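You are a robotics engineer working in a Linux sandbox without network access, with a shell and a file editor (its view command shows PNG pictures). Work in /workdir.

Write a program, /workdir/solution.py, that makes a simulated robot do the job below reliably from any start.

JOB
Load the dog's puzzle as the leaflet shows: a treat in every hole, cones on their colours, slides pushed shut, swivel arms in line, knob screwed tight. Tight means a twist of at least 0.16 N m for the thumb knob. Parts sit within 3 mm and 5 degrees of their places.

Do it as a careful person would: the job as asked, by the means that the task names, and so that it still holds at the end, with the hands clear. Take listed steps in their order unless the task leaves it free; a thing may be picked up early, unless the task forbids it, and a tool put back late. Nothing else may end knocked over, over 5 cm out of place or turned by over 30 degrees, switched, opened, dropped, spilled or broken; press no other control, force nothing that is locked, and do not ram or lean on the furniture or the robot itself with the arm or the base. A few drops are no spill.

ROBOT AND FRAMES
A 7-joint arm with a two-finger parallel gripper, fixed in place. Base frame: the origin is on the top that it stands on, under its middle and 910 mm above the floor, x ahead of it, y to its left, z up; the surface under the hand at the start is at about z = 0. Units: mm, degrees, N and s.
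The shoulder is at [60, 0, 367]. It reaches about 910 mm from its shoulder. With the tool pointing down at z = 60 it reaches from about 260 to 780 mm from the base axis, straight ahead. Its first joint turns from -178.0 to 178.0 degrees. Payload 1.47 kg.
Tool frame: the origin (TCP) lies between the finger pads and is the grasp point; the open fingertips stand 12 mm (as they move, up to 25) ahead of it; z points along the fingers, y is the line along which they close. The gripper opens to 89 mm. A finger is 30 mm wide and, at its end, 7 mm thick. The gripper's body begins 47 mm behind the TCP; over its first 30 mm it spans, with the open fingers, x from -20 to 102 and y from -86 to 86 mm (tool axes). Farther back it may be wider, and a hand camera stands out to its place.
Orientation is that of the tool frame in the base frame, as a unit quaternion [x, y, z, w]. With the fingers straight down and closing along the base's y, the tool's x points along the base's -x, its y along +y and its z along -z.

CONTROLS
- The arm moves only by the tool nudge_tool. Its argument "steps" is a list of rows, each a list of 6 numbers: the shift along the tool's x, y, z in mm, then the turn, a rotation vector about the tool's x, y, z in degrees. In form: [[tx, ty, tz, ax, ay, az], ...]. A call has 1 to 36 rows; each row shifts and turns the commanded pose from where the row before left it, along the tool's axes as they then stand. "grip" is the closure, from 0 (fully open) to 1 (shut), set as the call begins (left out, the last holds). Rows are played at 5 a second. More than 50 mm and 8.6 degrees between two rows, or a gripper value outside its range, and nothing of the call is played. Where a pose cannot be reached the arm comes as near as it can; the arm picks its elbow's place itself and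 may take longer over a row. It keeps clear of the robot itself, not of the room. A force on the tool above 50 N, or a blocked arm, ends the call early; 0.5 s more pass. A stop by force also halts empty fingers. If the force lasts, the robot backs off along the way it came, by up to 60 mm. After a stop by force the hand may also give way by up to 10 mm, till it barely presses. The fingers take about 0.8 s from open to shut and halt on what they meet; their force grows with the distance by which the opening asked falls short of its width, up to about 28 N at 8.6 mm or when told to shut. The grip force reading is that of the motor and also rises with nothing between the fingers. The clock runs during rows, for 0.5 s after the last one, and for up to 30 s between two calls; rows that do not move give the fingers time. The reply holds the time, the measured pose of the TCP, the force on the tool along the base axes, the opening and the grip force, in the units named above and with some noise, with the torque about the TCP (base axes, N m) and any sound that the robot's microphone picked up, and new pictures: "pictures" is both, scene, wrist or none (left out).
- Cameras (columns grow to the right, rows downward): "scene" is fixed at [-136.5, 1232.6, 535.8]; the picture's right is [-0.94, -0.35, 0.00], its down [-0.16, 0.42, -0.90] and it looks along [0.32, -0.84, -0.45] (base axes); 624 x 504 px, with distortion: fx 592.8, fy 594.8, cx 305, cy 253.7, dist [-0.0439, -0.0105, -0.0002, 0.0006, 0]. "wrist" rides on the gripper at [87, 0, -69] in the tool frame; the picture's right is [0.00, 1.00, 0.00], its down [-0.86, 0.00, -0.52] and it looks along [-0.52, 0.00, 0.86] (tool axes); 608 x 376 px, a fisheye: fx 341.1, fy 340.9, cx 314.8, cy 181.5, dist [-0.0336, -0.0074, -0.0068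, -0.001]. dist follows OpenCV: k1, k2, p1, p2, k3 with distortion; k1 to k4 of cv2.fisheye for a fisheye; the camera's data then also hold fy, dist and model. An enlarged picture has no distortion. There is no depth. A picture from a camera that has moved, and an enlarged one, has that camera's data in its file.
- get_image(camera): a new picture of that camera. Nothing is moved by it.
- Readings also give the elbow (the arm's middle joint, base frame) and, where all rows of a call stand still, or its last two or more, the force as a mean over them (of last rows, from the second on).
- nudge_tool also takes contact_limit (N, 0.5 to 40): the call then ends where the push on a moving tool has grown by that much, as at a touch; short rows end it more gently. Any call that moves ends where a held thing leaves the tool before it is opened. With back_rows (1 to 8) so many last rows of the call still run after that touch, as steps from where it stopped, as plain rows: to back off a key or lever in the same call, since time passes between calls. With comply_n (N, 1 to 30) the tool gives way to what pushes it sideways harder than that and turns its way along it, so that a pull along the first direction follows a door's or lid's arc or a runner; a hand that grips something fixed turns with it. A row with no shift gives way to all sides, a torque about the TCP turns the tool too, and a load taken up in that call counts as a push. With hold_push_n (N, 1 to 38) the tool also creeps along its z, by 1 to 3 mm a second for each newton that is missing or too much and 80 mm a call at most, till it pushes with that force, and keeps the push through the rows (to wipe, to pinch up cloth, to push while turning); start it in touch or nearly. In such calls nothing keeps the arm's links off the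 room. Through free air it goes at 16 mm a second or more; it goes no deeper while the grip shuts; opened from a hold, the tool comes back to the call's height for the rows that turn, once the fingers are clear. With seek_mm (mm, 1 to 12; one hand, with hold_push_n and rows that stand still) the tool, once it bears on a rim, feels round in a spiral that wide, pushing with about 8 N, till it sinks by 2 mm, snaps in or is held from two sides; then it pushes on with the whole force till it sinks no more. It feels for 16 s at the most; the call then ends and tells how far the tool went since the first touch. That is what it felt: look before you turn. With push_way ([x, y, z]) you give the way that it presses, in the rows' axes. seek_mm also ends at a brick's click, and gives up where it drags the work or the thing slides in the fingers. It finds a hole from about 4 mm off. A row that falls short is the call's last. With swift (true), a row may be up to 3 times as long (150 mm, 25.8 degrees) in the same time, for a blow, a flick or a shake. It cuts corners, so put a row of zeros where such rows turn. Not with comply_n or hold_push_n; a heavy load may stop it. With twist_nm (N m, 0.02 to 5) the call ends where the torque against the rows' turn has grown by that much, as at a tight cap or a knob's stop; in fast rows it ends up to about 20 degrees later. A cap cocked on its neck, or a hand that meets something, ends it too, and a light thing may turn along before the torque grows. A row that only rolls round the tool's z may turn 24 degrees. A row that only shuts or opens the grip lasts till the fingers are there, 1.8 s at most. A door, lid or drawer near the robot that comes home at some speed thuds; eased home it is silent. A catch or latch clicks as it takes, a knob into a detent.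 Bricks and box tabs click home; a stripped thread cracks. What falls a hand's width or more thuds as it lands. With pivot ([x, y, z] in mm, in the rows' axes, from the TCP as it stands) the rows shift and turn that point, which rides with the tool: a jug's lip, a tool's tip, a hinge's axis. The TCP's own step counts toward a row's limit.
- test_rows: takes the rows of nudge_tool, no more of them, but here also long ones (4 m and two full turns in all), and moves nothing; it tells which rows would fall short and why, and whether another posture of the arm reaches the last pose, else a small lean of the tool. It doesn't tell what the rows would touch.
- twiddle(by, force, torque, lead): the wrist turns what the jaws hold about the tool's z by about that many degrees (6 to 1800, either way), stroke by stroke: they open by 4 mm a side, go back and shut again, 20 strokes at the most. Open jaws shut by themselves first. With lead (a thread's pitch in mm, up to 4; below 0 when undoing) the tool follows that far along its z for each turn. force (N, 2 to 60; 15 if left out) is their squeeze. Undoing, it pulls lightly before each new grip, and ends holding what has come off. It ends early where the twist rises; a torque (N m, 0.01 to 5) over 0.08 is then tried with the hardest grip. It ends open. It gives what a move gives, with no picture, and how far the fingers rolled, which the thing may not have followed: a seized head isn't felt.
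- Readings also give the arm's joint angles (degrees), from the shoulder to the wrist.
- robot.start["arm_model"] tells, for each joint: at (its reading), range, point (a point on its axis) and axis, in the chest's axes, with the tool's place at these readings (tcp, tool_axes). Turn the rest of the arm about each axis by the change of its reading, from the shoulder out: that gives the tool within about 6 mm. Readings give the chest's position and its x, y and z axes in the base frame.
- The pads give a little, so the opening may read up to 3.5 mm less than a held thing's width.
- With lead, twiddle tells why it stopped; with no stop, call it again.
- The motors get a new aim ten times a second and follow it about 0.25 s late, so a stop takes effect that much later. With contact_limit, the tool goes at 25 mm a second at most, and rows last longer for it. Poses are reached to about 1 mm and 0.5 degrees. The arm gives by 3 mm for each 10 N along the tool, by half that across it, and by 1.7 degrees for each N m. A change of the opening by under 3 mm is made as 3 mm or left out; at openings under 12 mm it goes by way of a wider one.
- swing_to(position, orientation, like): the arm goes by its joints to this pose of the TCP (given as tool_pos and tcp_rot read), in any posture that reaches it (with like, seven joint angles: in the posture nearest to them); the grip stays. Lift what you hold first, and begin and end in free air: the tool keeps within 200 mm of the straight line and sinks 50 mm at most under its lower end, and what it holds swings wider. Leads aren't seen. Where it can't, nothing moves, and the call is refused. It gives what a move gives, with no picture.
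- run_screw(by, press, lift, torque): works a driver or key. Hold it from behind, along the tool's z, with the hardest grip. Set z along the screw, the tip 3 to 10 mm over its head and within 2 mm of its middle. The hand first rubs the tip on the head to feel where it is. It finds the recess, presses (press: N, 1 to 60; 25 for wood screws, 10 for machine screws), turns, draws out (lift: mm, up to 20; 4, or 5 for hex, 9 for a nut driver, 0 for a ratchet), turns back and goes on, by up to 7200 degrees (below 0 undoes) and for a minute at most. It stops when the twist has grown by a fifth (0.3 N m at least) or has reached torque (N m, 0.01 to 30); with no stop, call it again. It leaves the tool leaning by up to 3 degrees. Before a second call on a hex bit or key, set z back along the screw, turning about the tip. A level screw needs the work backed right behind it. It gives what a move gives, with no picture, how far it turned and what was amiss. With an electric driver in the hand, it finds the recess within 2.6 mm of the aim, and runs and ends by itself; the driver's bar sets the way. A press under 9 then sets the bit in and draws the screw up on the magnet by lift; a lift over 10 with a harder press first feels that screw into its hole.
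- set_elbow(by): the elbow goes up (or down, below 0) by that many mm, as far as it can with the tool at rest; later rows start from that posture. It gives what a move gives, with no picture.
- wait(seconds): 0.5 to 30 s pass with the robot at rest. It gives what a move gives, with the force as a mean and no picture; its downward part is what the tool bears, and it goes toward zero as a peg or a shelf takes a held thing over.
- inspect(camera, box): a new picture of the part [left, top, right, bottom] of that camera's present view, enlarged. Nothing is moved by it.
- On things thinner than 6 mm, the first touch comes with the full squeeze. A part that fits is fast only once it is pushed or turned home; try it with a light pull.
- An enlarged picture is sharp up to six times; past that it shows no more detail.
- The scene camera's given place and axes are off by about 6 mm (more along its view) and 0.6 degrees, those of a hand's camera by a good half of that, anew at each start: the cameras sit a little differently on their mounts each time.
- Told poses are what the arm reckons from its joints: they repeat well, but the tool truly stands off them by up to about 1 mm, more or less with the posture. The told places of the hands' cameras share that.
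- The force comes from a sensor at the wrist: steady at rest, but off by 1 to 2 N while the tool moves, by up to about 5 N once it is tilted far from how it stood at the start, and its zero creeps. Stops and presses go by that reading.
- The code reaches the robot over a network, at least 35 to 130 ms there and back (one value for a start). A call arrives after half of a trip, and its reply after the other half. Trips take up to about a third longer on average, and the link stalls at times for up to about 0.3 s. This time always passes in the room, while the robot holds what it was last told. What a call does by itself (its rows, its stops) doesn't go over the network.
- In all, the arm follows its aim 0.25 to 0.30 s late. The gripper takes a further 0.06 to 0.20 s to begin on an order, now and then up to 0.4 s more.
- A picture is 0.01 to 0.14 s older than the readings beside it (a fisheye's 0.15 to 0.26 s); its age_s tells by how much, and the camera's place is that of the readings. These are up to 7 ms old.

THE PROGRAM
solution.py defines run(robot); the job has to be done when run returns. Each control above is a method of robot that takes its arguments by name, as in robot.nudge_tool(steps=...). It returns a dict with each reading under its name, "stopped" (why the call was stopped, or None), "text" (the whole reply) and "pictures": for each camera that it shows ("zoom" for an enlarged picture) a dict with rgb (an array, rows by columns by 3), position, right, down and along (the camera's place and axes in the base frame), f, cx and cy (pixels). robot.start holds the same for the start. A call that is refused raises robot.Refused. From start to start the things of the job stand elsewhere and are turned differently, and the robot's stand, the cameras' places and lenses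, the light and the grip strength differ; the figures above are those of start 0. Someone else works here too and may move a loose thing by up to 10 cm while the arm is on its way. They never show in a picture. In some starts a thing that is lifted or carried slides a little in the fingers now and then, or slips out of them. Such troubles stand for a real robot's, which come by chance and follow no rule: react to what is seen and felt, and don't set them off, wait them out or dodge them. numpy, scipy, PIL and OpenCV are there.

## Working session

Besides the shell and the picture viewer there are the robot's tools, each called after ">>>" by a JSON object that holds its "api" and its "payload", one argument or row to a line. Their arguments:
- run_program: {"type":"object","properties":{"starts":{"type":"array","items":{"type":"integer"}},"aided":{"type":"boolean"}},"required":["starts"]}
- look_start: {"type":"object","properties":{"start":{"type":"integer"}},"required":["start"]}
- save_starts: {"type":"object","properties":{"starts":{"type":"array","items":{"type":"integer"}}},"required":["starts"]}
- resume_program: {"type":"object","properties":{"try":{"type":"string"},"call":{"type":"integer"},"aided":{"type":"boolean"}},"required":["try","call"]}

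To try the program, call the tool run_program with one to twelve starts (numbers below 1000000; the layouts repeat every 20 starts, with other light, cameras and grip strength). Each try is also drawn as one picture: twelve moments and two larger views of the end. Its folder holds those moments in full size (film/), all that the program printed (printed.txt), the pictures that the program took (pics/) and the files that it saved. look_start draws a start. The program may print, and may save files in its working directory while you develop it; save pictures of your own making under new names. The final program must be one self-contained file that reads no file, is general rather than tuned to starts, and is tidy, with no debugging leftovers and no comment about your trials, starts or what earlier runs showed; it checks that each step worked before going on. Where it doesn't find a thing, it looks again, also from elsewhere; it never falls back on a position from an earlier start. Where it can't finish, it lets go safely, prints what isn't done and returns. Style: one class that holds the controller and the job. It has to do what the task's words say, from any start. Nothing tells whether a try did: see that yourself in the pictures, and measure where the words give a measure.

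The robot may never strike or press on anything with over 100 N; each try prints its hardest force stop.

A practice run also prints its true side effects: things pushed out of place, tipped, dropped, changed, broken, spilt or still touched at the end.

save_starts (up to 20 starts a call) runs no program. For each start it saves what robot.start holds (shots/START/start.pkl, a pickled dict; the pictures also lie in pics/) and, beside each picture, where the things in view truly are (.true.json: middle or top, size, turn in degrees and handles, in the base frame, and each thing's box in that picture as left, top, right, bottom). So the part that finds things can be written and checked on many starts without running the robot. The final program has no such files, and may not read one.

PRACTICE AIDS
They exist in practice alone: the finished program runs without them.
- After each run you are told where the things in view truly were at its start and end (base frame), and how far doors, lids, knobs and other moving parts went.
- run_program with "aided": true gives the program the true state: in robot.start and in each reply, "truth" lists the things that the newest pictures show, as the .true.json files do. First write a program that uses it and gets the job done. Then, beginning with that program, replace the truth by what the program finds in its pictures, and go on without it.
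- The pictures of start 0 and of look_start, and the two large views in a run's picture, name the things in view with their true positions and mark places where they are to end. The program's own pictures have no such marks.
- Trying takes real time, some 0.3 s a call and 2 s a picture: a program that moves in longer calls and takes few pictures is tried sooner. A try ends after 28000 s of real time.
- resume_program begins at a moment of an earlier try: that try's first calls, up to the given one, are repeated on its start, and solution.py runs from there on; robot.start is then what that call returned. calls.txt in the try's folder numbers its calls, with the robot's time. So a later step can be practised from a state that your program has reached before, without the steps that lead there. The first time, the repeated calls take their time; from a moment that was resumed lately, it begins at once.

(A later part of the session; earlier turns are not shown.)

View /workdir/pics/sc0.png

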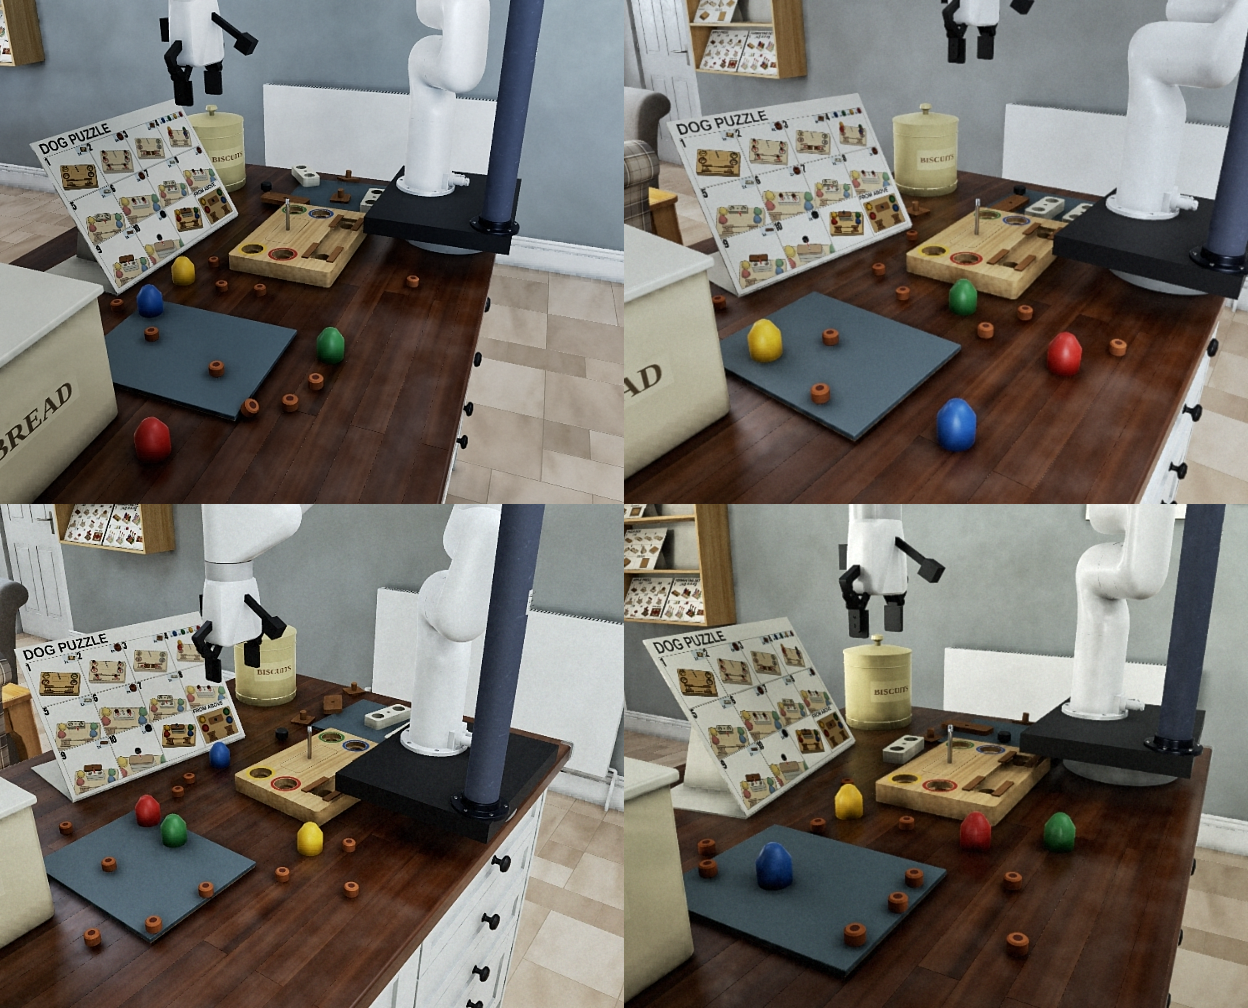

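View /workdir/pics/sc1.png

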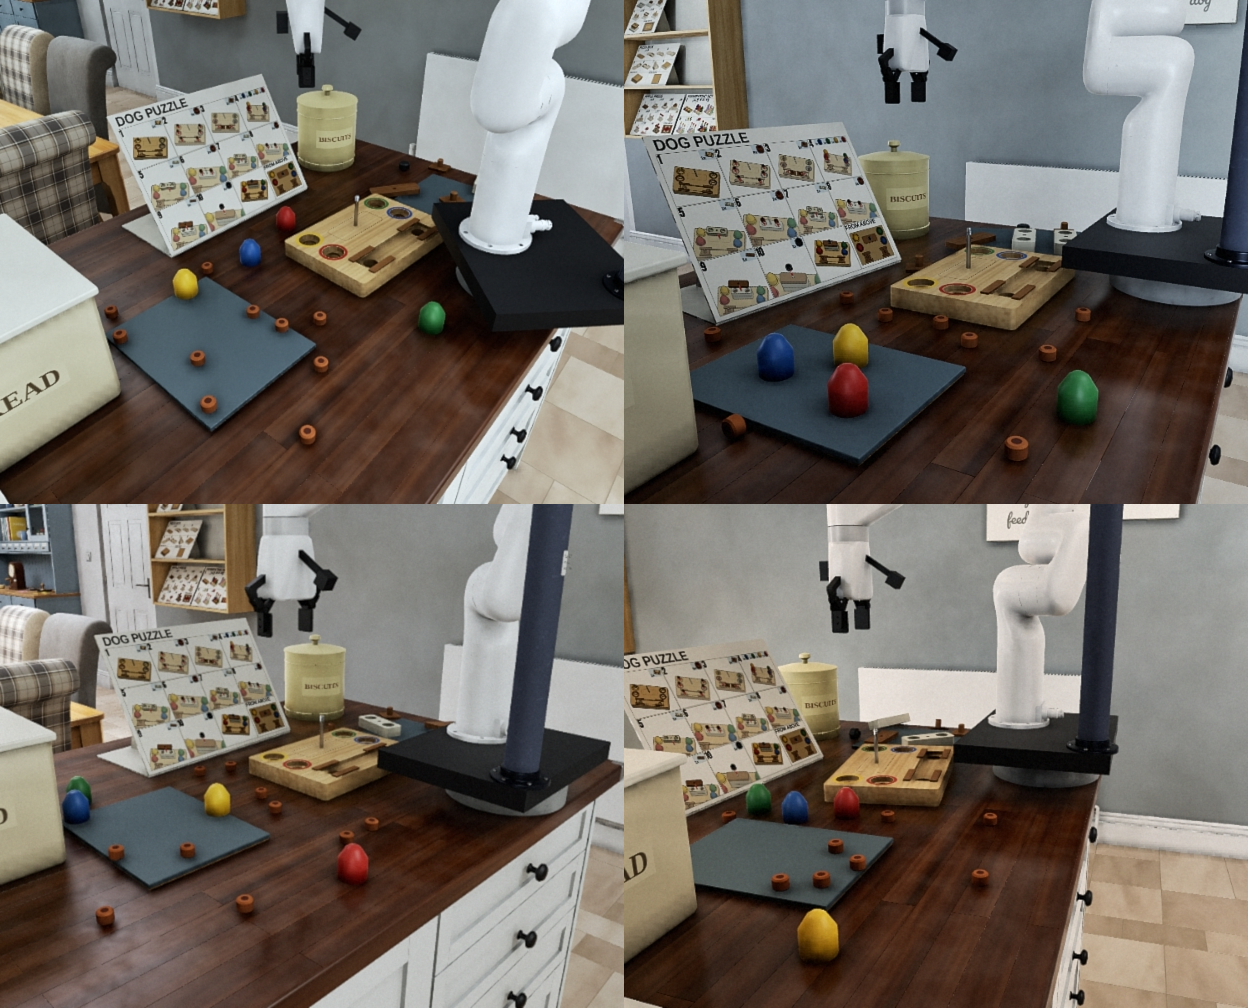

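View /workdir/pics/sc2.png

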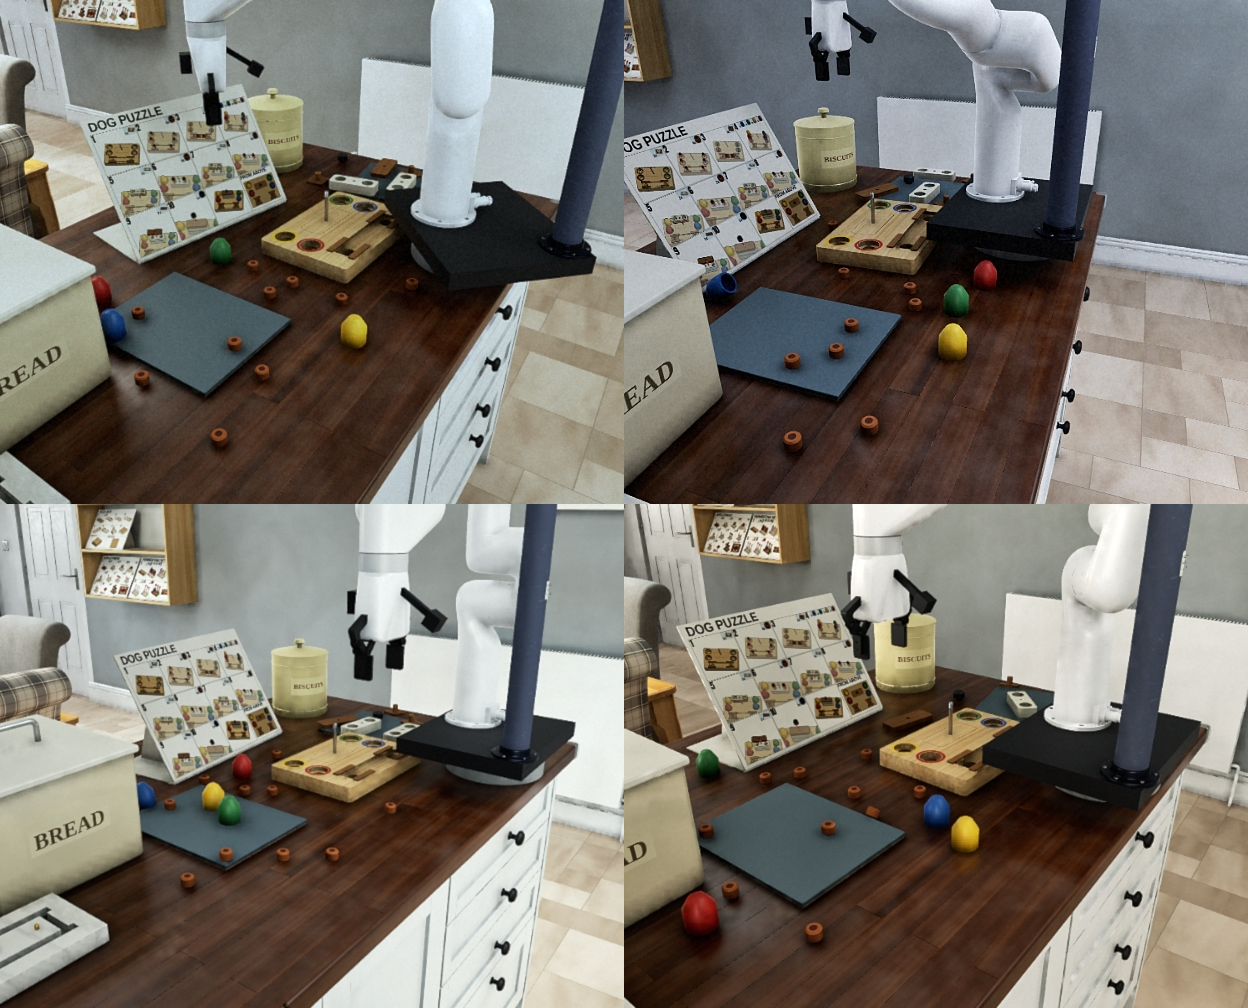

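```bash
cd /workdir; cat > solution.py <<'E'
import numpy as np, pickle
from scipy.spatial.transform import Rotation as Rot
from PIL import Image
def run(robot):
    print(robot.start.keys())
    for t in robot.start.get('truth',[]): print(t)
    r=robot.inspect(camera='scene',box=[28,95,240,300]); Image.fromarray(r['pictures']['zoom']['rgb']).save('leaf_all.png')
    print({k:v for k,v in r['pictures']['zoom'].items() if k!='rgb'}, r['pictures']['zoom']['rgb'].shape, r['text'])
    # wrist camera on the leaflet
    def pose(cam,look,right):
        look=np.array(look,float);look/=np.linalg.norm(look); right=np.array(right,float); right-=look*(right@look); right/=np.linalg.norm(right)
        down=np.cross(look,right)
        a=np.array([-0.5177,0,0.8555]);r_=np.array([0,1,0.]);d=np.cross(a,r_)
        R=np.c_[right,down,look]@np.c_[r_,d,a].T
        return np.array(cam)-R@np.array([87,0,-69.]),R
    p,R=pose([430,300,330],[0.6,0,-0.8],[0,-1,0])
    print(p,R)
    r=robot.swing_to(position=list(p),orientation=list(Rot.from_matrix(R).as_quat())); print(r['text'])
    r=robot.get_image(camera='wrist'); Image.fromarray(r['pictures']['wrist']['rgb']).save('w1.png')
    r=robot.get_image(camera='scene')
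E
```

```text
(no output)
```

>>> {"api": "run_program", "payload": {
  "starts": [0],
  "aided": true
}}

```text
start 0: the program ran to its end; ended at 7 s after 4 calls; force stops 0; side effects: none; picture: runs/002_start0/film.png
truly, at the start (base frame, mm): dog puzzle base middle [270.0, 185.0, 52.0], turned -90.0 degrees; dog treat middle [25.0, 266.0, 8.0], turned -26.0 degrees; dog treat middle [231.0, 643.0, 18.0], turned 162.0 degrees; dog treat middle [92.0, 607.0, 8.0], turned -56.0 degrees; dog treat middle [109.0, 662.0, 8.0], turned -176.0 degrees; dog treat middle [277.0, 397.0, 8.0], turned 164.0 degrees; dog treat middle [409.0, 329.0, 8.0], turned -109.0 degrees; dog treat middle [153.0, 694.0, 12.0], turned -79.0 degrees; dog treat middle [485.0, 536.0, 8.0], turned 9.0 degrees; dog treat middle [369.0, 602.0, 18.0], turned -19.0 degrees; dog treat middle [348.0, 410.0, 8.0], turned -136.0 degrees; red cone middle [234.0, 799.0, 25.0], turned -126.0 degrees; yellow cone middle [433.0, 404.0, 25.0], turned 125.0 degrees; green cone middle [96.0, 532.0, 25.0], turned -102.0 degrees; blue cone middle [417.0, 534.0, 35.0], turned -99.0 degrees; slide cover middle [280.0, -84.0, 24.0], turned -82.0 degrees
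truly, at the end (base frame, mm): dog puzzle base middle [270.0, 185.0, 52.0], turned -90.0 degrees; dog treat middle [25.0, 266.0, 8.0], turned -26.0 degrees; dog treat middle [231.0, 643.0, 18.0], turned 162.0 degrees; dog treat middle [92.0, 607.0, 8.0], turned -56.0 degrees; dog treat middle [109.0, 662.0, 8.0], turned -176.0 degrees; dog treat middle [277.0, 397.0, 8.0], turned 164.0 degrees; dog treat middle [409.0, 329.0, 8.0], turned -109.0 degrees; dog treat middle [153.0, 694.0, 12.0], turned -79.0 degrees; dog treat middle [485.0, 536.0, 8.0], turned 9.0 degrees; dog treat middle [369.0, 602.0, 18.0], turned -19.0 degrees; dog treat middle [348.0, 410.0, 8.0], turned -136.0 degrees; red cone middle [234.0, 799.0, 25.0], turned -126.0 degrees; yellow cone middle [433.0, 404.0, 25.0], turned 125.0 degrees; green cone middle [96.0, 532.0, 25.0], turned -102.0 degrees; blue cone middle [417.0, 534.0, 35.0], turned -99.0 degrees; slide cover middle [280.0, -84.0, 24.0], turned -82.0 degrees
e': [92.0, 607.0, 8.0], 'size': [22.0, 22.0, 16.0], 'yaw': -56.0, 'tilt': 0, 'foot_top_z': [0.0, 16.0]}
{'name': 'dog treat', 'centre': [109.0, 662.0, 8.0], 'size': [22.0, 22.0, 16.0], 'yaw': -176.0, 'tilt': 0, 'foot_top_z': [0.0, 16.0]}
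{'name': 'dog treat', 'centre': [277.0, 397.0, 8.0], 'size': [22.0, 22.0, 16.0], 'yaw': 164.0, 'tilt': 0, 'foot_top_z': [0.0, 16.0]}
{'name': 'dog treat', 'centre': [409.0, 329.0, 8.0], 'size': [22.0, 22.0, 16.0], 'yaw': -109.0, 'tilt': 0, 'foot_top_z': [0.0, 16.0]}
{'name': 'dog treat', 'centre': [153.0, 694.0, 12.0], 'size': [22.0, 22.0, 16.0], 'yaw': -79.0, 'tilt': 36, 'foot_top_z': [-3.0, 26.0]}
{'name': 'dog treat', 'centre': [485.0, 536.0, 8.0], 'size': [22.0, 22.0, 16.0], 'yaw': 9.0, 'tilt': 0, 'foot_top_z': [0.0, 16.0]}
{'name': 'dog treat', 'centre': [369.0, 602.0, 18.0], 'size': [22.0, 22.0, 16.0], 'yaw': -19.0, 'tilt': 0, 'foot_top_z': [10.0, 26.0]}
{'name': 'dog treat', 'centre': [348.0, 410.0, 8.0], 'size': [22.0, 22.0, 16.0], 'yaw': -136.0, 'tilt': 0, 'foot_top_z': [0.0, 16.0]}
{'name': 'red cone', 'centre': [234.0, 799.0, 25.0], 'size': [42.0, 42.0, 50.0], 'yaw': -126.0, 'tilt': 0, 'foot_top_z': [0.0, 50.0]}
{'name': 'yellow cone', 'centre': [433.0, 404.0, 25.0], 'size': [42.0, 42.0, 50.0], 'yaw': 125.0, 'tilt': 0, 'foot_top_z': [0.0, 50.0]}
{'name': 'green cone', 'centre': [96.0, 532.0, 25.0], 'size': [42.0, 42.0, 50.0], 'yaw': -102.0, 'tilt': 0, 'foot_top_z': [0.0, 50.0]}
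{'name': 'blue cone', 'centre': [417.0, 534.0, 35.0], 'size': [42.0, 42.0, 50.0], 'yaw': -99.0, 'tilt': 0, 'foot_top_z': [10.0, 60.0]}
{'name': 'slide cover', 'centre': [280.0, -84.0, 24.0], 'size': [50.0, 46.0, 28.0], 'yaw': -82.0, 'tilt': 0, 'foot_top_z': [10.0, 38.0]}
{'position': array([-136.5, 1232.6,  535.8]), 'right': array([-0.935 , -0.3545,  0.    ]), 'down': array([-0.158 ,  0.4166, -0.8953]), 'along': array([ 0.3174, -0.8371, -0.4456]), 'f': 1439.8, 'cx': 732.4, 'cy': 389.6, 'age_s': 0.088} (503, 624, 3) 2.43 times; it has an f, cx and cy of its own
[461.47588 300.      223.52016] [[ 0.37378  0.       0.92746]
 [ 0.      -1.       0.     ]
 [ 0.92746  0.      -0.37378]]
t: 6.5
tool_pos: [461.3, 299.8, 223.3]
tcp_rot: [0.83, -0.002, 0.558, 0.001]
ft_force: [0.7, 0.2, -0.3]
wrist_torque: [-0.01, 0.01, -0.03]
gripper_width: 88.7
grasp_force: 0.1
joint angles: [-15.6, 27.7, 70.8, 144.3, -120.8, 75.3, 142.7]
elbow: [218.9, 7.1, 617.8]
chest position: [0.0, -0.0, 367.0]
chest axes: [[1.0, 0.0, 0.0], [0.0, 1.0, 0.0], [0.0, 0.0, 1.0]]
```

```bash
cd /workdir; ls -R runs/002_start0; cat runs/002_start0/calls.txt
```

```text
runs/002_start0:
calls.txt
film
film.png
leaf_all.png
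pics
printed.txt
solution.py
w1.png

runs/002_start0/film:
00_0s.png
01_0s.png
02_7s.png
03_7s.png
04_7s.png
05_7s.png
06_7s.png
07_7s.png
08_7s.png
09_7s.png
10_7s.png
11_7s.png

runs/002_start0/pics:
000_scene.json
000_scene.png
000_wrist.json
000_wrist.png
001_zoom.json
001_zoom.png
004_wrist.json
004_wrist.png
005_scene.json
005_scene.png
1 0.1 s inspect
2 6.5 s swing_to
3 6.6 s get_image
4 6.8 s get_image
```

View /workdir/runs/002_start0/film.png

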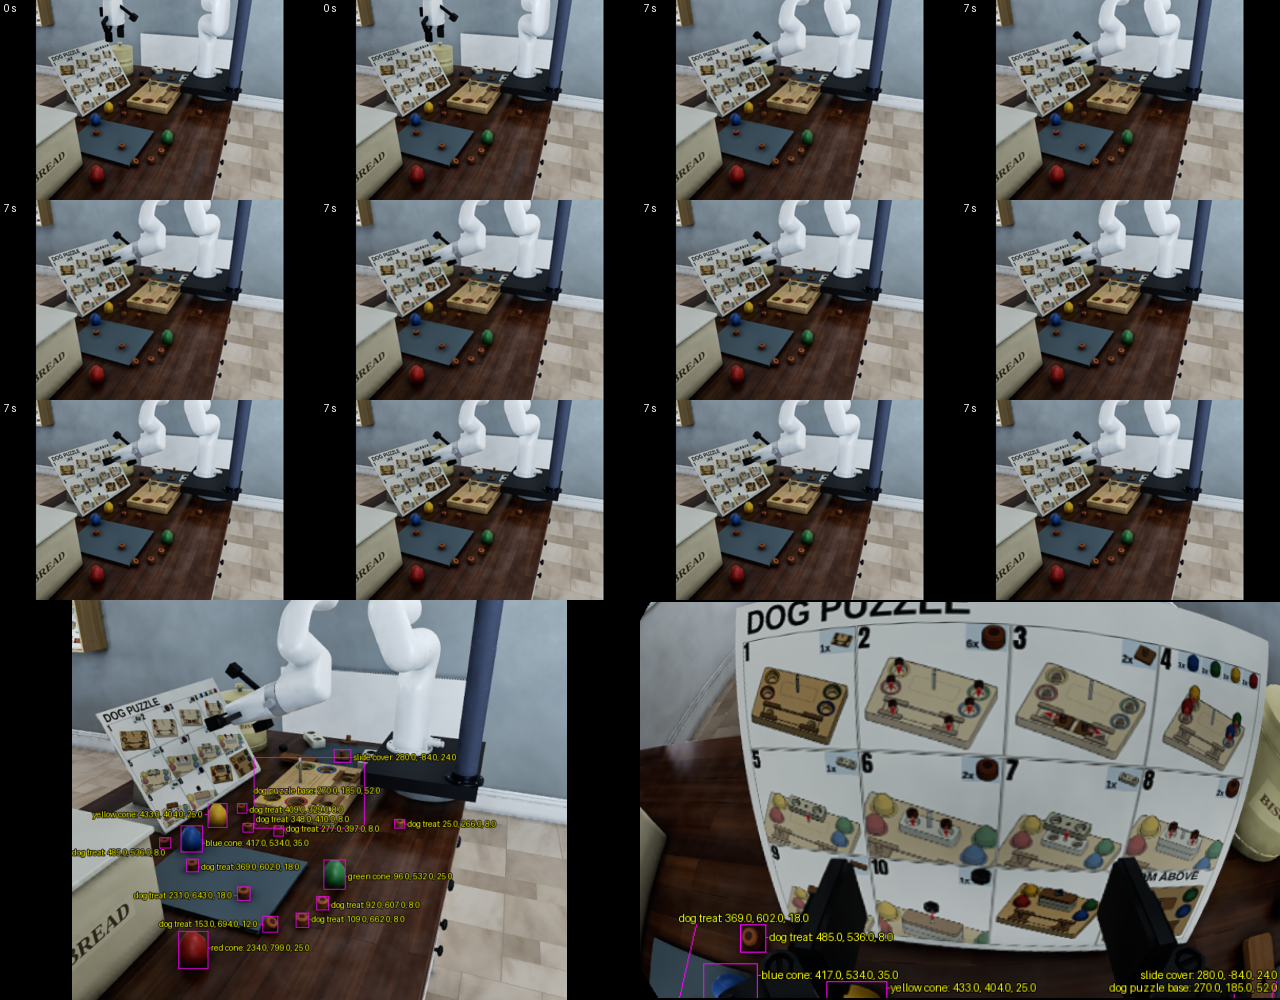

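```bash
cd /workdir; cat > solution.py <<'E'
import numpy as np, pickle
from scipy.spatial.transform import Rotation as Rot
from PIL import Image
def run(robot):
    def pose(cam,look,right):
        look=np.array(look,float);look/=np.linalg.norm(look); right=np.array(right,float); right-=look*(right@look); right/=np.linalg.norm(right)
        down=np.cross(look,right)
        a=np.array([-0.5177,0,0.8555]);r_=np.array([0,1,0.]);d=np.cross(a,r_)
        R=np.c_[right,down,look]@np.c_[r_,d,a].T
        return np.array(cam)-R@np.array([87,0,-69.]),R
    def go(cam,look,right):
        p,R=pose(cam,look,right)
        r=robot.swing_to(position=list(p),orientation=list(Rot.from_matrix(R).as_quat())); print(r['text'])
    def sv(r,c,n): Image.fromarray(r['pictures'][c]['rgb']).save(n)
    go([430,300,330],[0.6,0,-0.8],[0,-1,0])
    B=[[95,20,210,140],[205,15,350,145],[345,15,495,155],[480,35,595,165],[100,135,215,245],[205,140,350,250],[345,145,470,255],[455,155,565,260]]
    for i,b in enumerate(B): sv(robot.inspect(camera='wrist',box=b),'zoom',f'p{i+1}.png')
    go([400,300,300],[0.55,0,-0.9],[0,-1,0])
    sv(robot.get_image(camera='wrist'),'wrist','w2.png')
    go([430,300,260],[0.3,0,-0.9],[0,-1,0])
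    sv(robot.get_image(camera='wrist'),'wrist','w3.png')
    for i,b in enumerate([[90,60,220,190],[205,60,350,190],[340,60,480,190],[450,70,580,200]]): sv(robot.inspect(camera='wrist',box=b),'zoom',f'q{i+1}.png')
    go([270,185,380],[0,0,-1],[0,-1,0])
    r=robot.get_image(camera='wrist');sv(r,'wrist','w4.png')
    sv(robot.inspect(camera='wrist',box=[150,70,480,300]),'zoom','z4.png')
    go([330,-180,420],[0,0,-1],[0,-1,0])
    r=robot.get_image(camera='wrist');sv(r,'wrist','w5.png')
    for t in r['truth']: print(t)
    sv(robot.inspect(camera='wrist',box=[150,70,480,300]),'zoom','z5.png')
E
```

```text
(no output)
```

>>> {"api": "run_program", "payload": {
  "starts": [0],
  "aided": true
}}

```text
start 0: the program ran to its end; ended at 19 s after 23 calls; force stops 0; side effects: none; picture: runs/003_start0/film.png
truly, at the start (base frame, mm): dog puzzle base middle [270.0, 185.0, 52.0], turned -90.0 degrees; dog treat middle [25.0, 266.0, 8.0], turned -26.0 degrees; dog treat middle [231.0, 643.0, 18.0], turned 162.0 degrees; dog treat middle [92.0, 607.0, 8.0], turned -56.0 degrees; dog treat middle [109.0, 662.0, 8.0], turned -176.0 degrees; dog treat middle [277.0, 397.0, 8.0], turned 164.0 degrees; dog treat middle [409.0, 329.0, 8.0], turned -109.0 degrees; dog treat middle [153.0, 694.0, 12.0], turned -79.0 degrees; dog treat middle [485.0, 536.0, 8.0], turned 9.0 degrees; dog treat middle [369.0, 602.0, 18.0], turned -19.0 degrees; dog treat middle [348.0, 410.0, 8.0], turned -136.0 degrees; red cone middle [234.0, 799.0, 25.0], turned -126.0 degrees; yellow cone middle [433.0, 404.0, 25.0], turned 125.0 degrees; green cone middle [96.0, 532.0, 25.0], turned -102.0 degrees; blue cone middle [417.0, 534.0, 35.0], turned -99.0 degrees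; slide cover middle [280.0, -84.0, 24.0], turned -82.0 degrees
truly, at the end (base frame, mm): dog puzzle base middle [270.0, 185.0, 52.0], turned -90.0 degrees; dog treat middle [25.0, 266.0, 8.0], turned -26.0 degrees; dog treat middle [231.0, 643.0, 18.0], turned 162.0 degrees; dog treat middle [92.0, 607.0, 8.0], turned -56.0 degrees; dog treat middle [109.0, 662.0, 8.0], turned -176.0 degrees; dog treat middle [277.0, 397.0, 8.0], turned 164.0 degrees; dog treat middle [409.0, 329.0, 8.0], turned -109.0 degrees; dog treat middle [153.0, 694.0, 12.0], turned -79.0 degrees; dog treat middle [485.0, 536.0, 8.0], turned 9.0 degrees; dog treat middle [369.0, 602.0, 18.0], turned -19.0 degrees; dog treat middle [348.0, 410.0, 8.0], turned -136.0 degrees; red cone middle [234.0, 799.0, 25.0], turned -126.0 degrees; yellow cone middle [433.0, 404.0, 25.0], turned 125.0 degrees; green cone middle [96.0, 532.0, 25.0], turned -102.0 degrees; blue cone middle [417.0, 534.0, 35.0], turned -99.0 degrees; slide cover middle [280.0, -84.0, 24.0], turned -82.0 degrees
.5, 315.9]
tcp_rot: [0.964, 0.001, 0.267, -0.001]
ft_force: [0.6, 0.2, 0.2]
wrist_torque: [-0.02, 0.1, -0.02]
gripper_width: 88.7
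grasp_force: 0.0
joint angles: [6.3, -89.5, -55.3, 165.4, -52.7, 67.0, -6.4]
elbow: [-225.8, -75.0, 398.9]
chest position: [0.0, -0.0, 367.0]
chest axes: [[1.0, -0.0001, 0.0], [0.0001, 1.0, 0.0], [0.0, 0.0, 1.0]]
{'name': 'dog puzzle base', 'centre': [270.0, 185.0, 52.0], 'size': [300.0, 210.0, 104.0], 'yaw': -90.0, 'tilt': 0, 'foot_top_z': [0.0, 105.0]}
{'name': 'dog treat', 'centre': [25.0, 266.0, 8.0], 'size': [22.0, 22.0, 16.0], 'yaw': -26.0, 'tilt': 0, 'foot_top_z': [0.0, 16.0]}
{'name': 'dog treat', 'centre': [231.0, 643.0, 18.0], 'size': [22.0, 22.0, 16.0], 'yaw': 162.0, 'tilt': 0, 'foot_top_z': [10.0, 26.0]}
{'name': 'dog treat', 'centre': [92.0, 607.0, 8.0], 'size': [22.0, 22.0, 16.0], 'yaw': -56.0, 'tilt': 0, 'foot_top_z': [0.0, 16.0]}
{'name': 'dog treat', 'centre': [109.0, 662.0, 8.0], 'size': [22.0, 22.0, 16.0], 'yaw': -176.0, 'tilt': 0, 'foot_top_z': [0.0, 16.0]}
{'name': 'dog treat', 'centre': [277.0, 397.0, 8.0], 'size': [22.0, 22.0, 16.0], 'yaw': 164.0, 'tilt': 0, 'foot_top_z': [0.0, 16.0]}
{'name': 'dog treat', 'centre': [409.0, 329.0, 8.0], 'size': [22.0, 22.0, 16.0], 'yaw': -109.0, 'tilt': 0, 'foot_top_z': [0.0, 16.0]}
{'name': 'dog treat', 'centre': [153.0, 694.0, 12.0], 'size': [22.0, 22.0, 16.0], 'yaw': -79.0, 'tilt': 36, 'foot_top_z': [-3.0, 26.0]}
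{'name': 'dog treat', 'centre': [485.0, 536.0, 8.0], 'size': [22.0, 22.0, 16.0], 'yaw': 9.0, 'tilt': 0, 'foot_top_z': [0.0, 16.0]}
{'name': 'dog treat', 'centre': [369.0, 602.0, 18.0], 'size': [22.0, 22.0, 16.0], 'yaw': -19.0, 'tilt': 0, 'foot_top_z': [10.0, 26.0]}
{'name': 'dog treat', 'centre': [348.0, 410.0, 8.0], 'size': [22.0, 22.0, 16.0], 'yaw': -136.0, 'tilt': 0, 'foot_top_z': [0.0, 16.0]}
{'name': 'red cone', 'centre': [234.0, 799.0, 25.0], 'size': [42.0, 42.0, 50.0], 'yaw': -126.0, 'tilt': 0, 'foot_top_z': [0.0, 50.0]}
{'name': 'yellow cone', 'centre': [433.0, 404.0, 25.0], 'size': [42.0, 42.0, 50.0], 'yaw': 125.0, 'tilt': 0, 'foot_top_z': [0.0, 50.0]}
{'name': 'green cone', 'centre': [96.0, 532.0, 25.0], 'size': [42.0, 42.0, 50.0], 'yaw': -102.0, 'tilt': 0, 'foot_top_z': [0.0, 50.0]}
{'name': 'blue cone', 'centre': [417.0, 534.0, 35.0], 'size': [42.0, 42.0, 50.0], 'yaw': -99.0, 'tilt': 0, 'foot_top_z': [10.0, 60.0]}
{'name': 'slide cover', 'centre': [280.0, -84.0, 24.0], 'size': [50.0, 46.0, 28.0], 'yaw': -82.0, 'tilt': 0, 'foot_top_z': [10.0, 38.0]}
```

```bash
cd /workdir; cat > mont.py <<'E'
import sys
from PIL import Image
def mont(files,out,cols=2,w=None):
    ims=[Image.open(f).convert('RGB') if isinstance(f,str) else Image.fromarray(f) for f in files]
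    if w: ims=[i.resize((w,int(i.height*w/i.width)),Image.LANCZOS) for i in ims]
    W=max(i.width for i in ims);H=max(i.height for i in ims)
    rows=(len(ims)+cols-1)//cols
    m=Image.new('RGB',(W*cols,H*rows))
    for k,i in enumerate(ims): m.paste(i,(W*(k%cols),H*(k//cols)))
    m.save(out)
if __name__=='__main__':
    mont(sys.argv[3:],sys.argv[1],int(sys.argv[2]))
E
cd runs/003_start0; python3 ../../mont.py ../../pics/a.png 3 p1.png p2.png p3.png p4.png p5.png p6.png; python3 ../../mont.py ../../pics/b.png 3 p7.png p8.png q1.png q2.png q3.png q4.png;  python3 ../../mont.py ../../pics/c.png 2 w4.png z4.png w5.png z5.png; grep -A8 't: ' printed.txt | grep -E 'joint|elbow|tool_pos'
```

```text
tool_pos: [461.3, 299.7, 223.3]
joint angles: [-15.7, 27.9, 70.9, 144.4, -120.9, 75.6, 142.5]
elbow: [219.9, 7.1, 617.8]
tool_pos: [420.7, 300.1, 190.3]
joint angles: [-12.2, 29.3, 70.4, 147.2, -117.3, 75.3, 145.3]
elbow: [225.9, 15.1, 614.0]
tool_pos: [426.6, 300.2, 148.6]
joint angles: [-14.5, 34.5, 66.6, 142.4, -114.5, 64.6, 137.9]
elbow: [248.9, 1.1, 597.1]
tool_pos: [231.0, 185.6, 275.9]
joint angles: [88.6, -61.5, -17.3, 173.0, -49.6, 69.5, 98.5]
elbow: [70.0, -234.3, 551.0]
tool_pos: [290.7, -180.5, 315.9]
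joint angles: [6.3, -89.5, -55.3, 165.4, -52.7, 67.0, -6.4]
elbow: [-225.8, -75.0, 398.9]
```

View /workdir/pics/a.png

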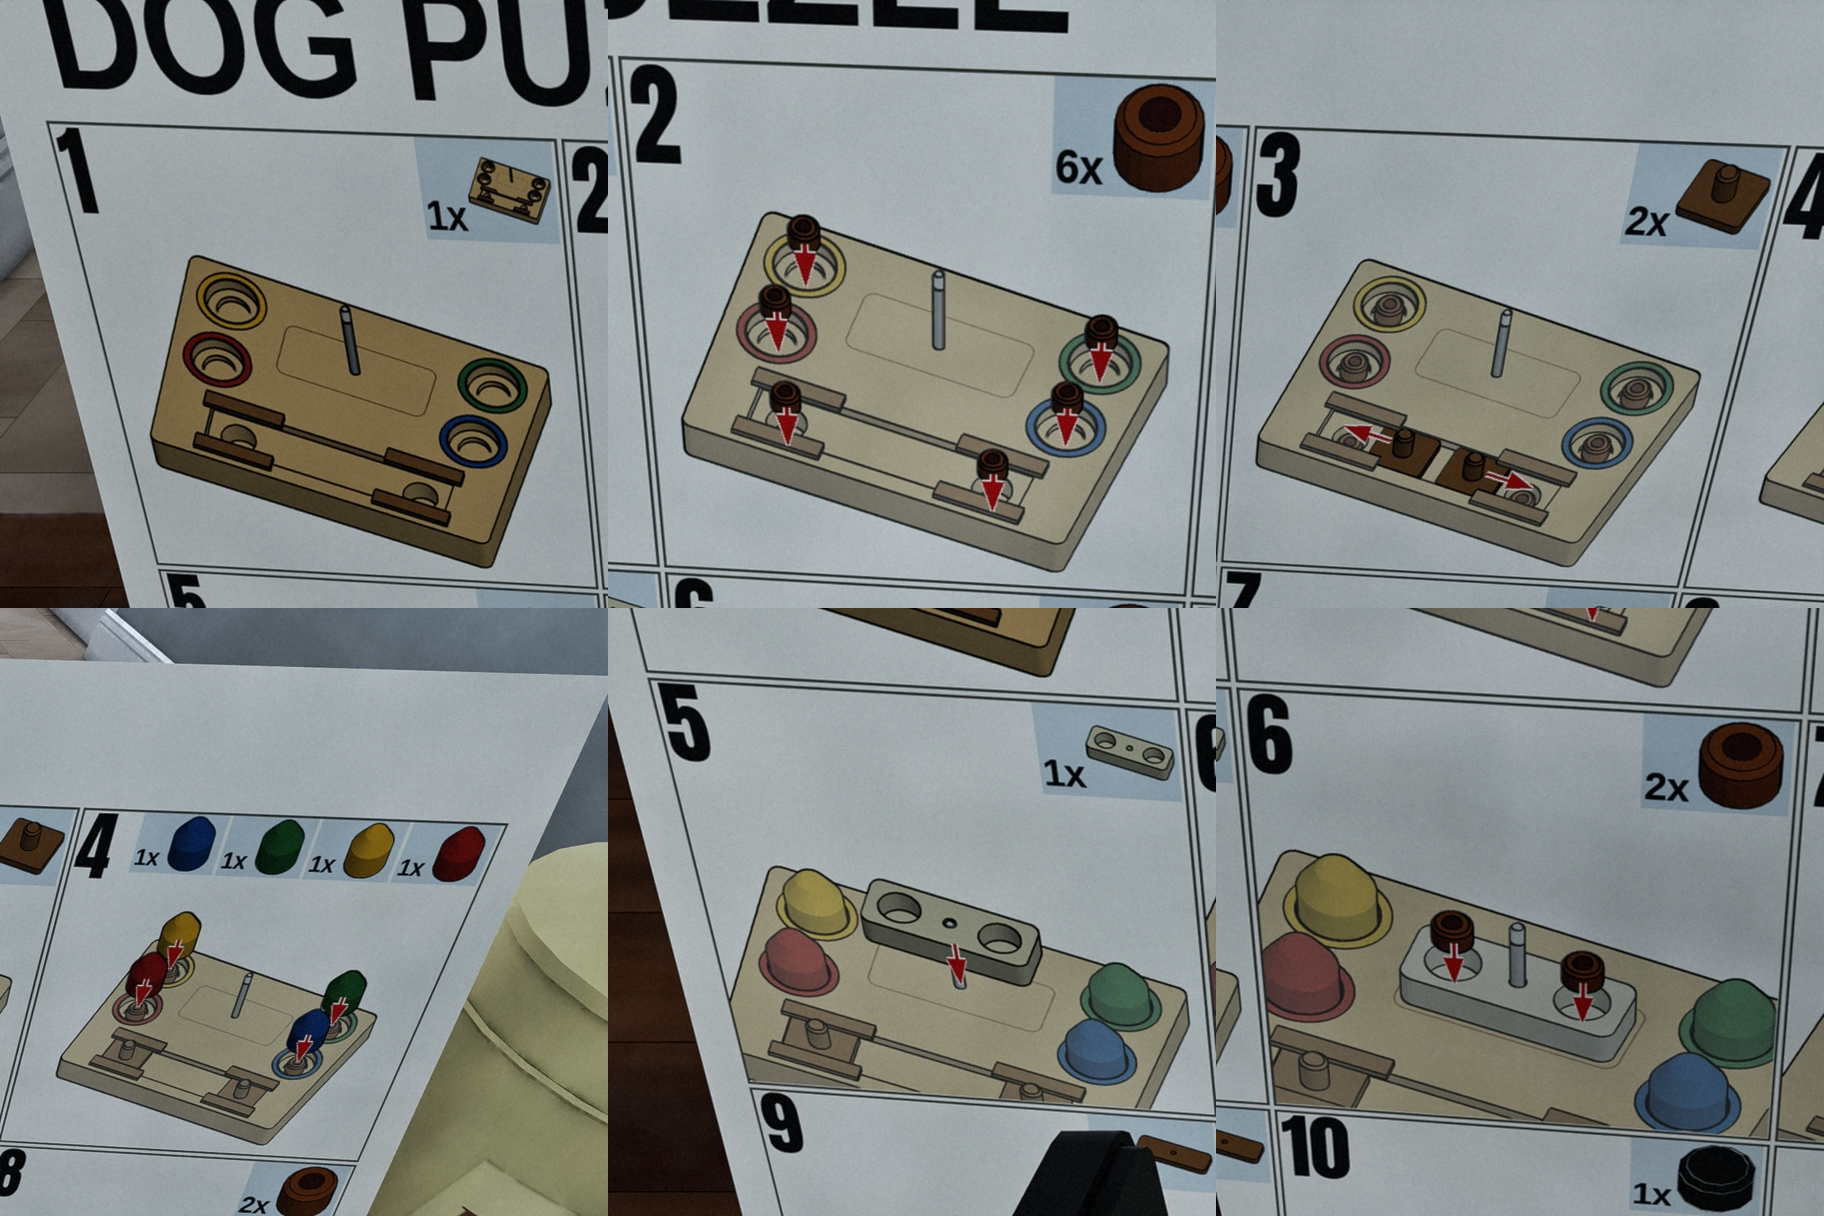

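View /workdir/pics/b.png

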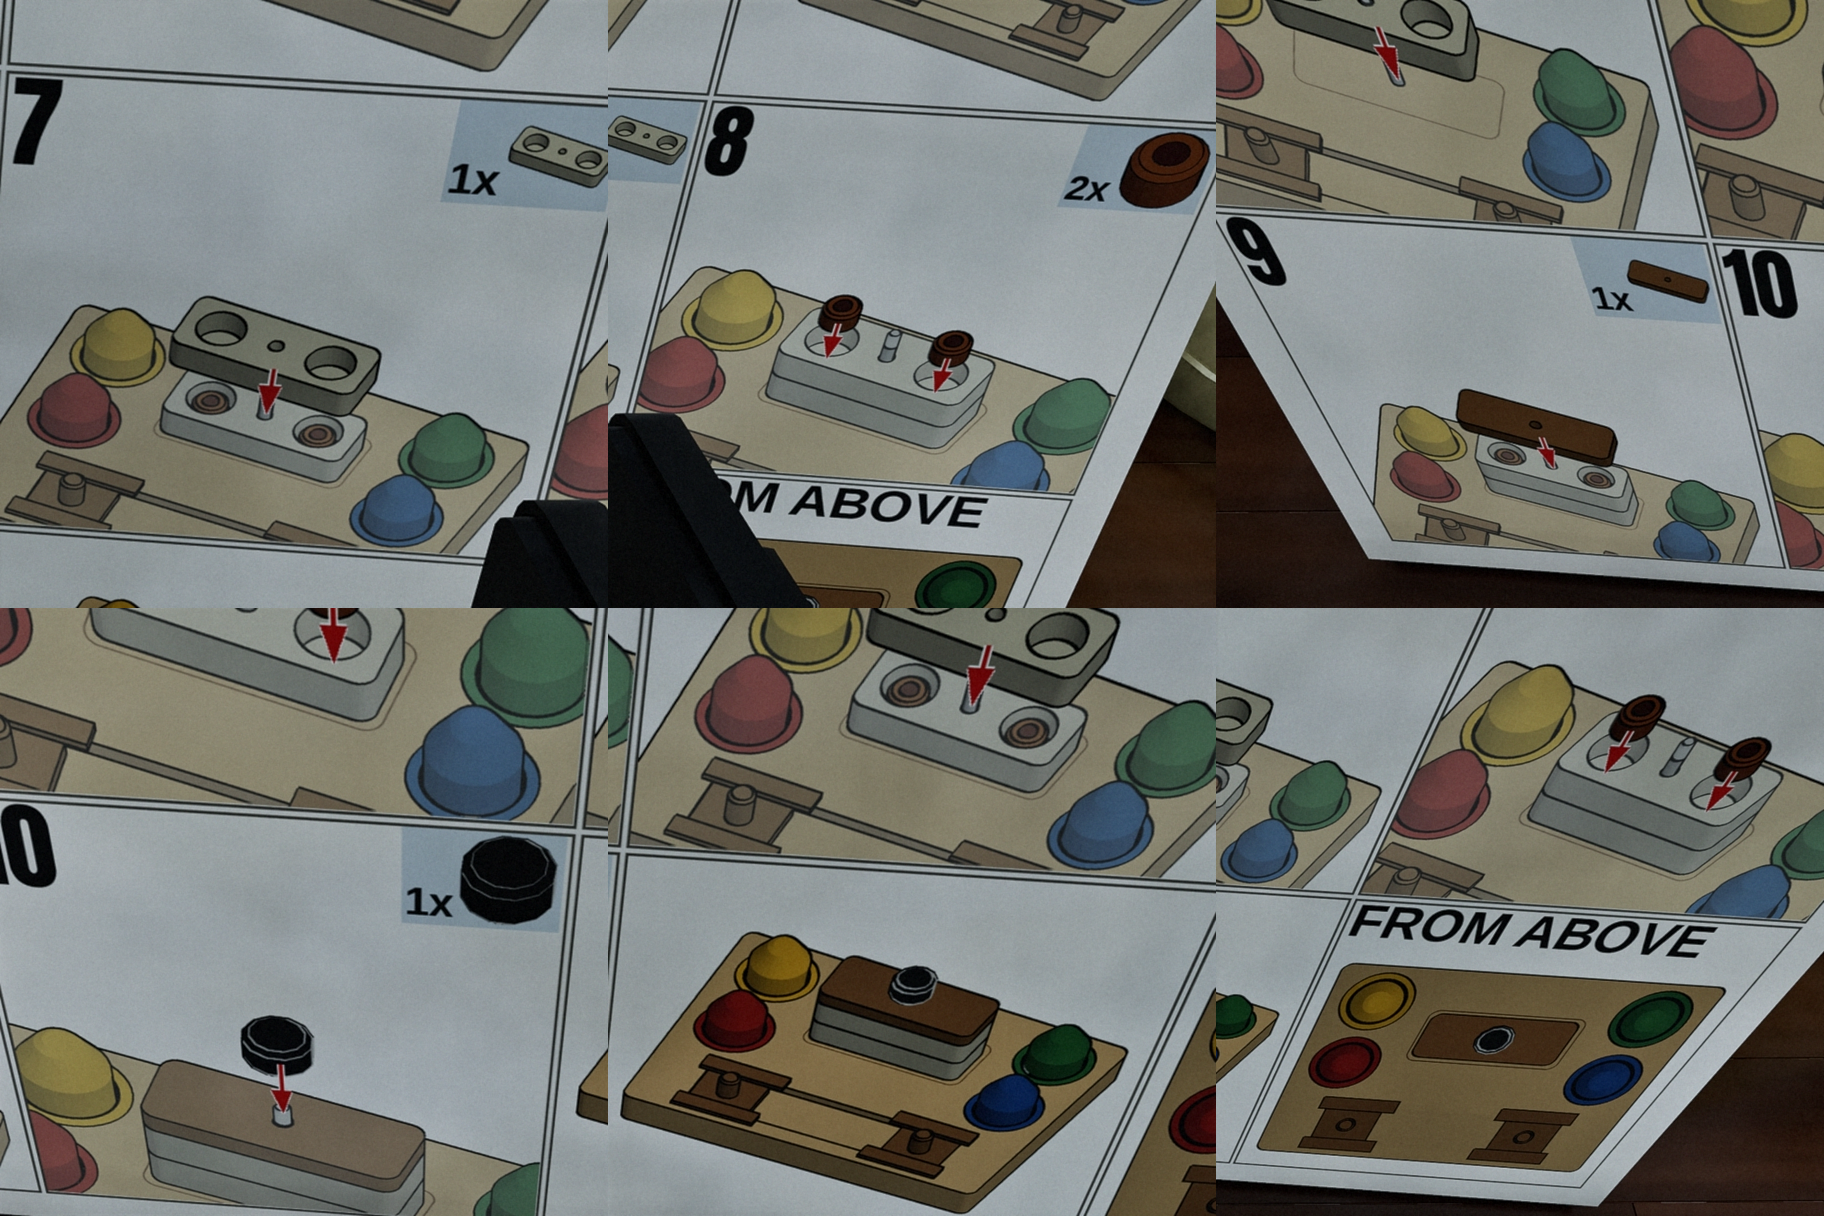

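View /workdir/pics/c.png

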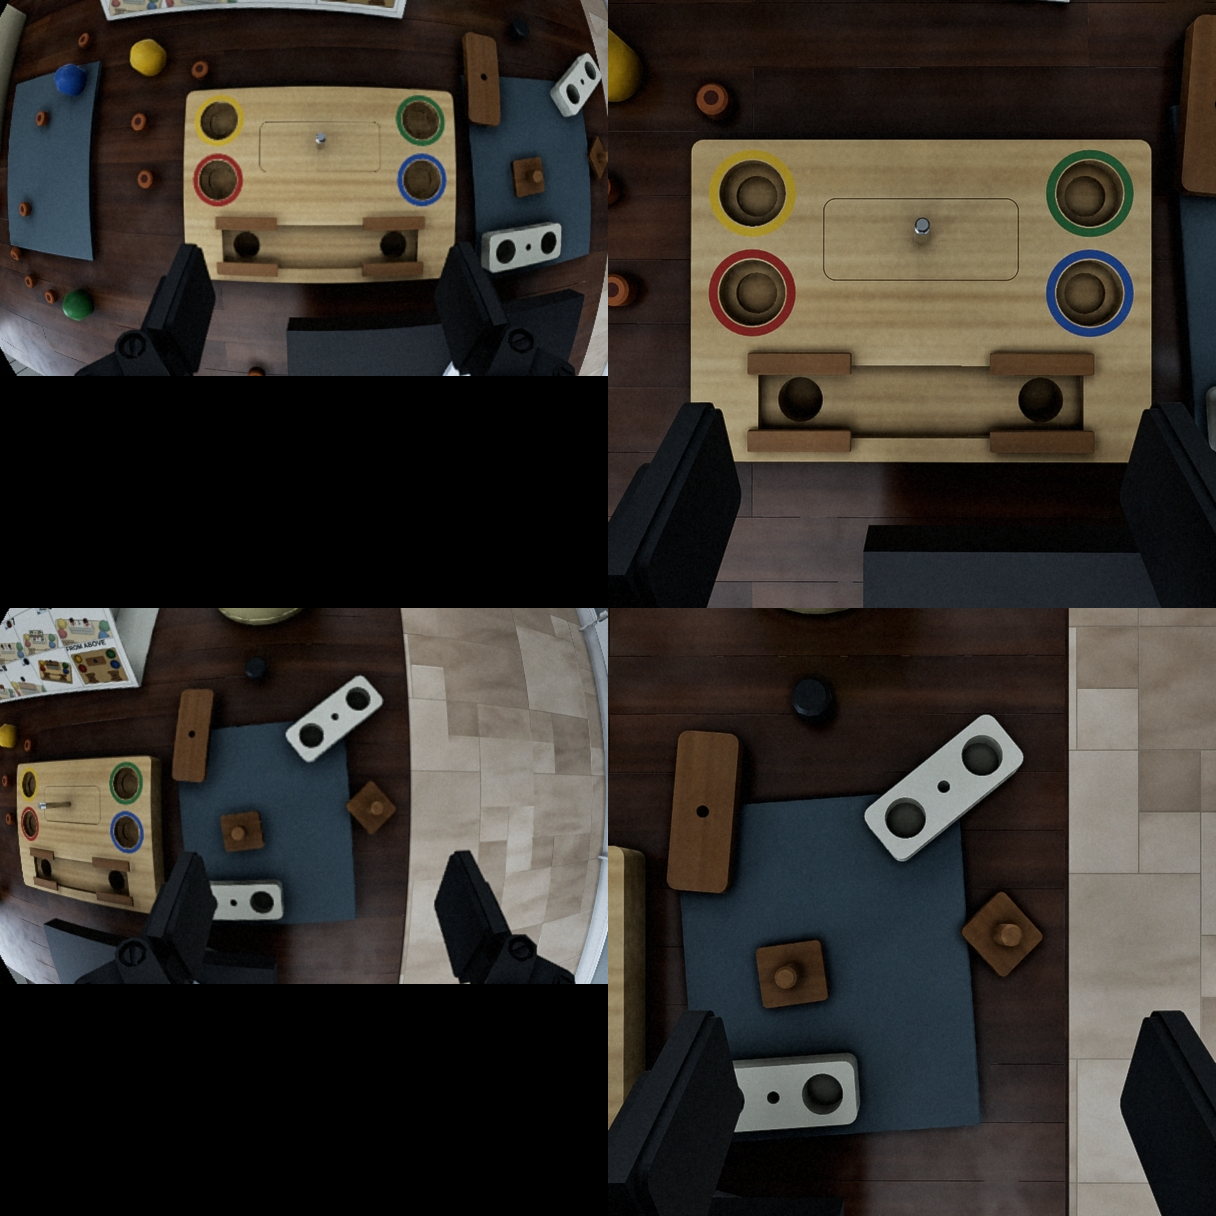

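```bash
cd /workdir
cat > kin.py <<'E'
import numpy as np, pickle
from scipy.spatial.transform import Rotation as Rot
s=pickle.load(open('shots/0/start.pkl','rb'))
for i in [0,4,9]:
    s=pickle.load(open(f'shots/{i}/start.pkl','rb'));m=s['arm_model']
    P=np.array(m['point'],float);A=np.array(m['axis'],float);tcp=np.array(m['tcp']);R=np.array(m['tool_axes']).T
    A/=np.linalg.norm(A,axis=1)[:,None]
    for j in range(7):
        r=Rot.from_rotvec(-A[j]*np.radians(m['at'][j])).as_matrix()
        P[j+1:]=(P[j+1:]-P[j])@r.T+P[j];A[j+1:]=A[j+1:]@r.T;tcp=r@(tcp-P[j])+P[j];R=r@R
    np.set_printoptions(precision=3,suppress=True)
    print(np.c_[P,A],tcp,R)
E
python3 kin.py
```

```text
[[ 60.      0.      0.      0.      0.      1.   ]
 [ 60.      0.      0.     -0.      1.      0.   ]
 [ 60.074   0.002 293.029   0.     -0.      1.   ]
 [112.523   0.029 293.043  -0.      1.      0.   ]
 [ 35.101  -0.053 635.572   0.     -0.      1.   ]
 [ 35.101  -0.053 635.572  -0.      1.      0.   ]
 [-40.918  -0.043 732.554   0.     -0.      1.   ]] [-40.938  -0.05  882.354] [[-1. -0.  0.]
 [ 0. -1. -0.]
 [ 0. -0.  1.]]
[[ 60.      0.      0.      0.      0.      1.   ]
 [ 60.      0.      0.     -0.      1.      0.   ]
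 [ 59.972   0.059 293.016  -0.      0.      1.   ]
 [112.489   0.067 293.048  -0.      1.      0.   ]
 [ 35.04   -0.036 635.558  -0.     -0.      1.   ]
 [ 35.04   -0.036 635.558  -0.      1.      0.   ]
 [-41.01   -0.066 732.493   0.     -0.      1.   ]] [-40.992  -0.11  882.293] [[-1.  0.  0.]
 [-0. -1. -0.]
 [ 0. -0.  1.]]
[[ 60.      0.      0.      0.      0.      1.   ]
 [ 60.      0.      0.      0.      1.      0.   ]
 [ 60.012  -0.002 292.999   0.     -0.      1.   ]
 [112.555  -0.002 292.966   0.      1.      0.   ]
 [ 35.086   0.009 635.473   0.     -0.      1.   ]
 [ 35.086   0.009 635.473   0.      1.     -0.   ]
 [-40.873  -0.001 732.424   0.      0.      1.   ]] [-40.846  -0.022 882.224] [[-1. -0.  0.]
 [ 0. -1.  0.]
 [-0.  0.  1.]]
```

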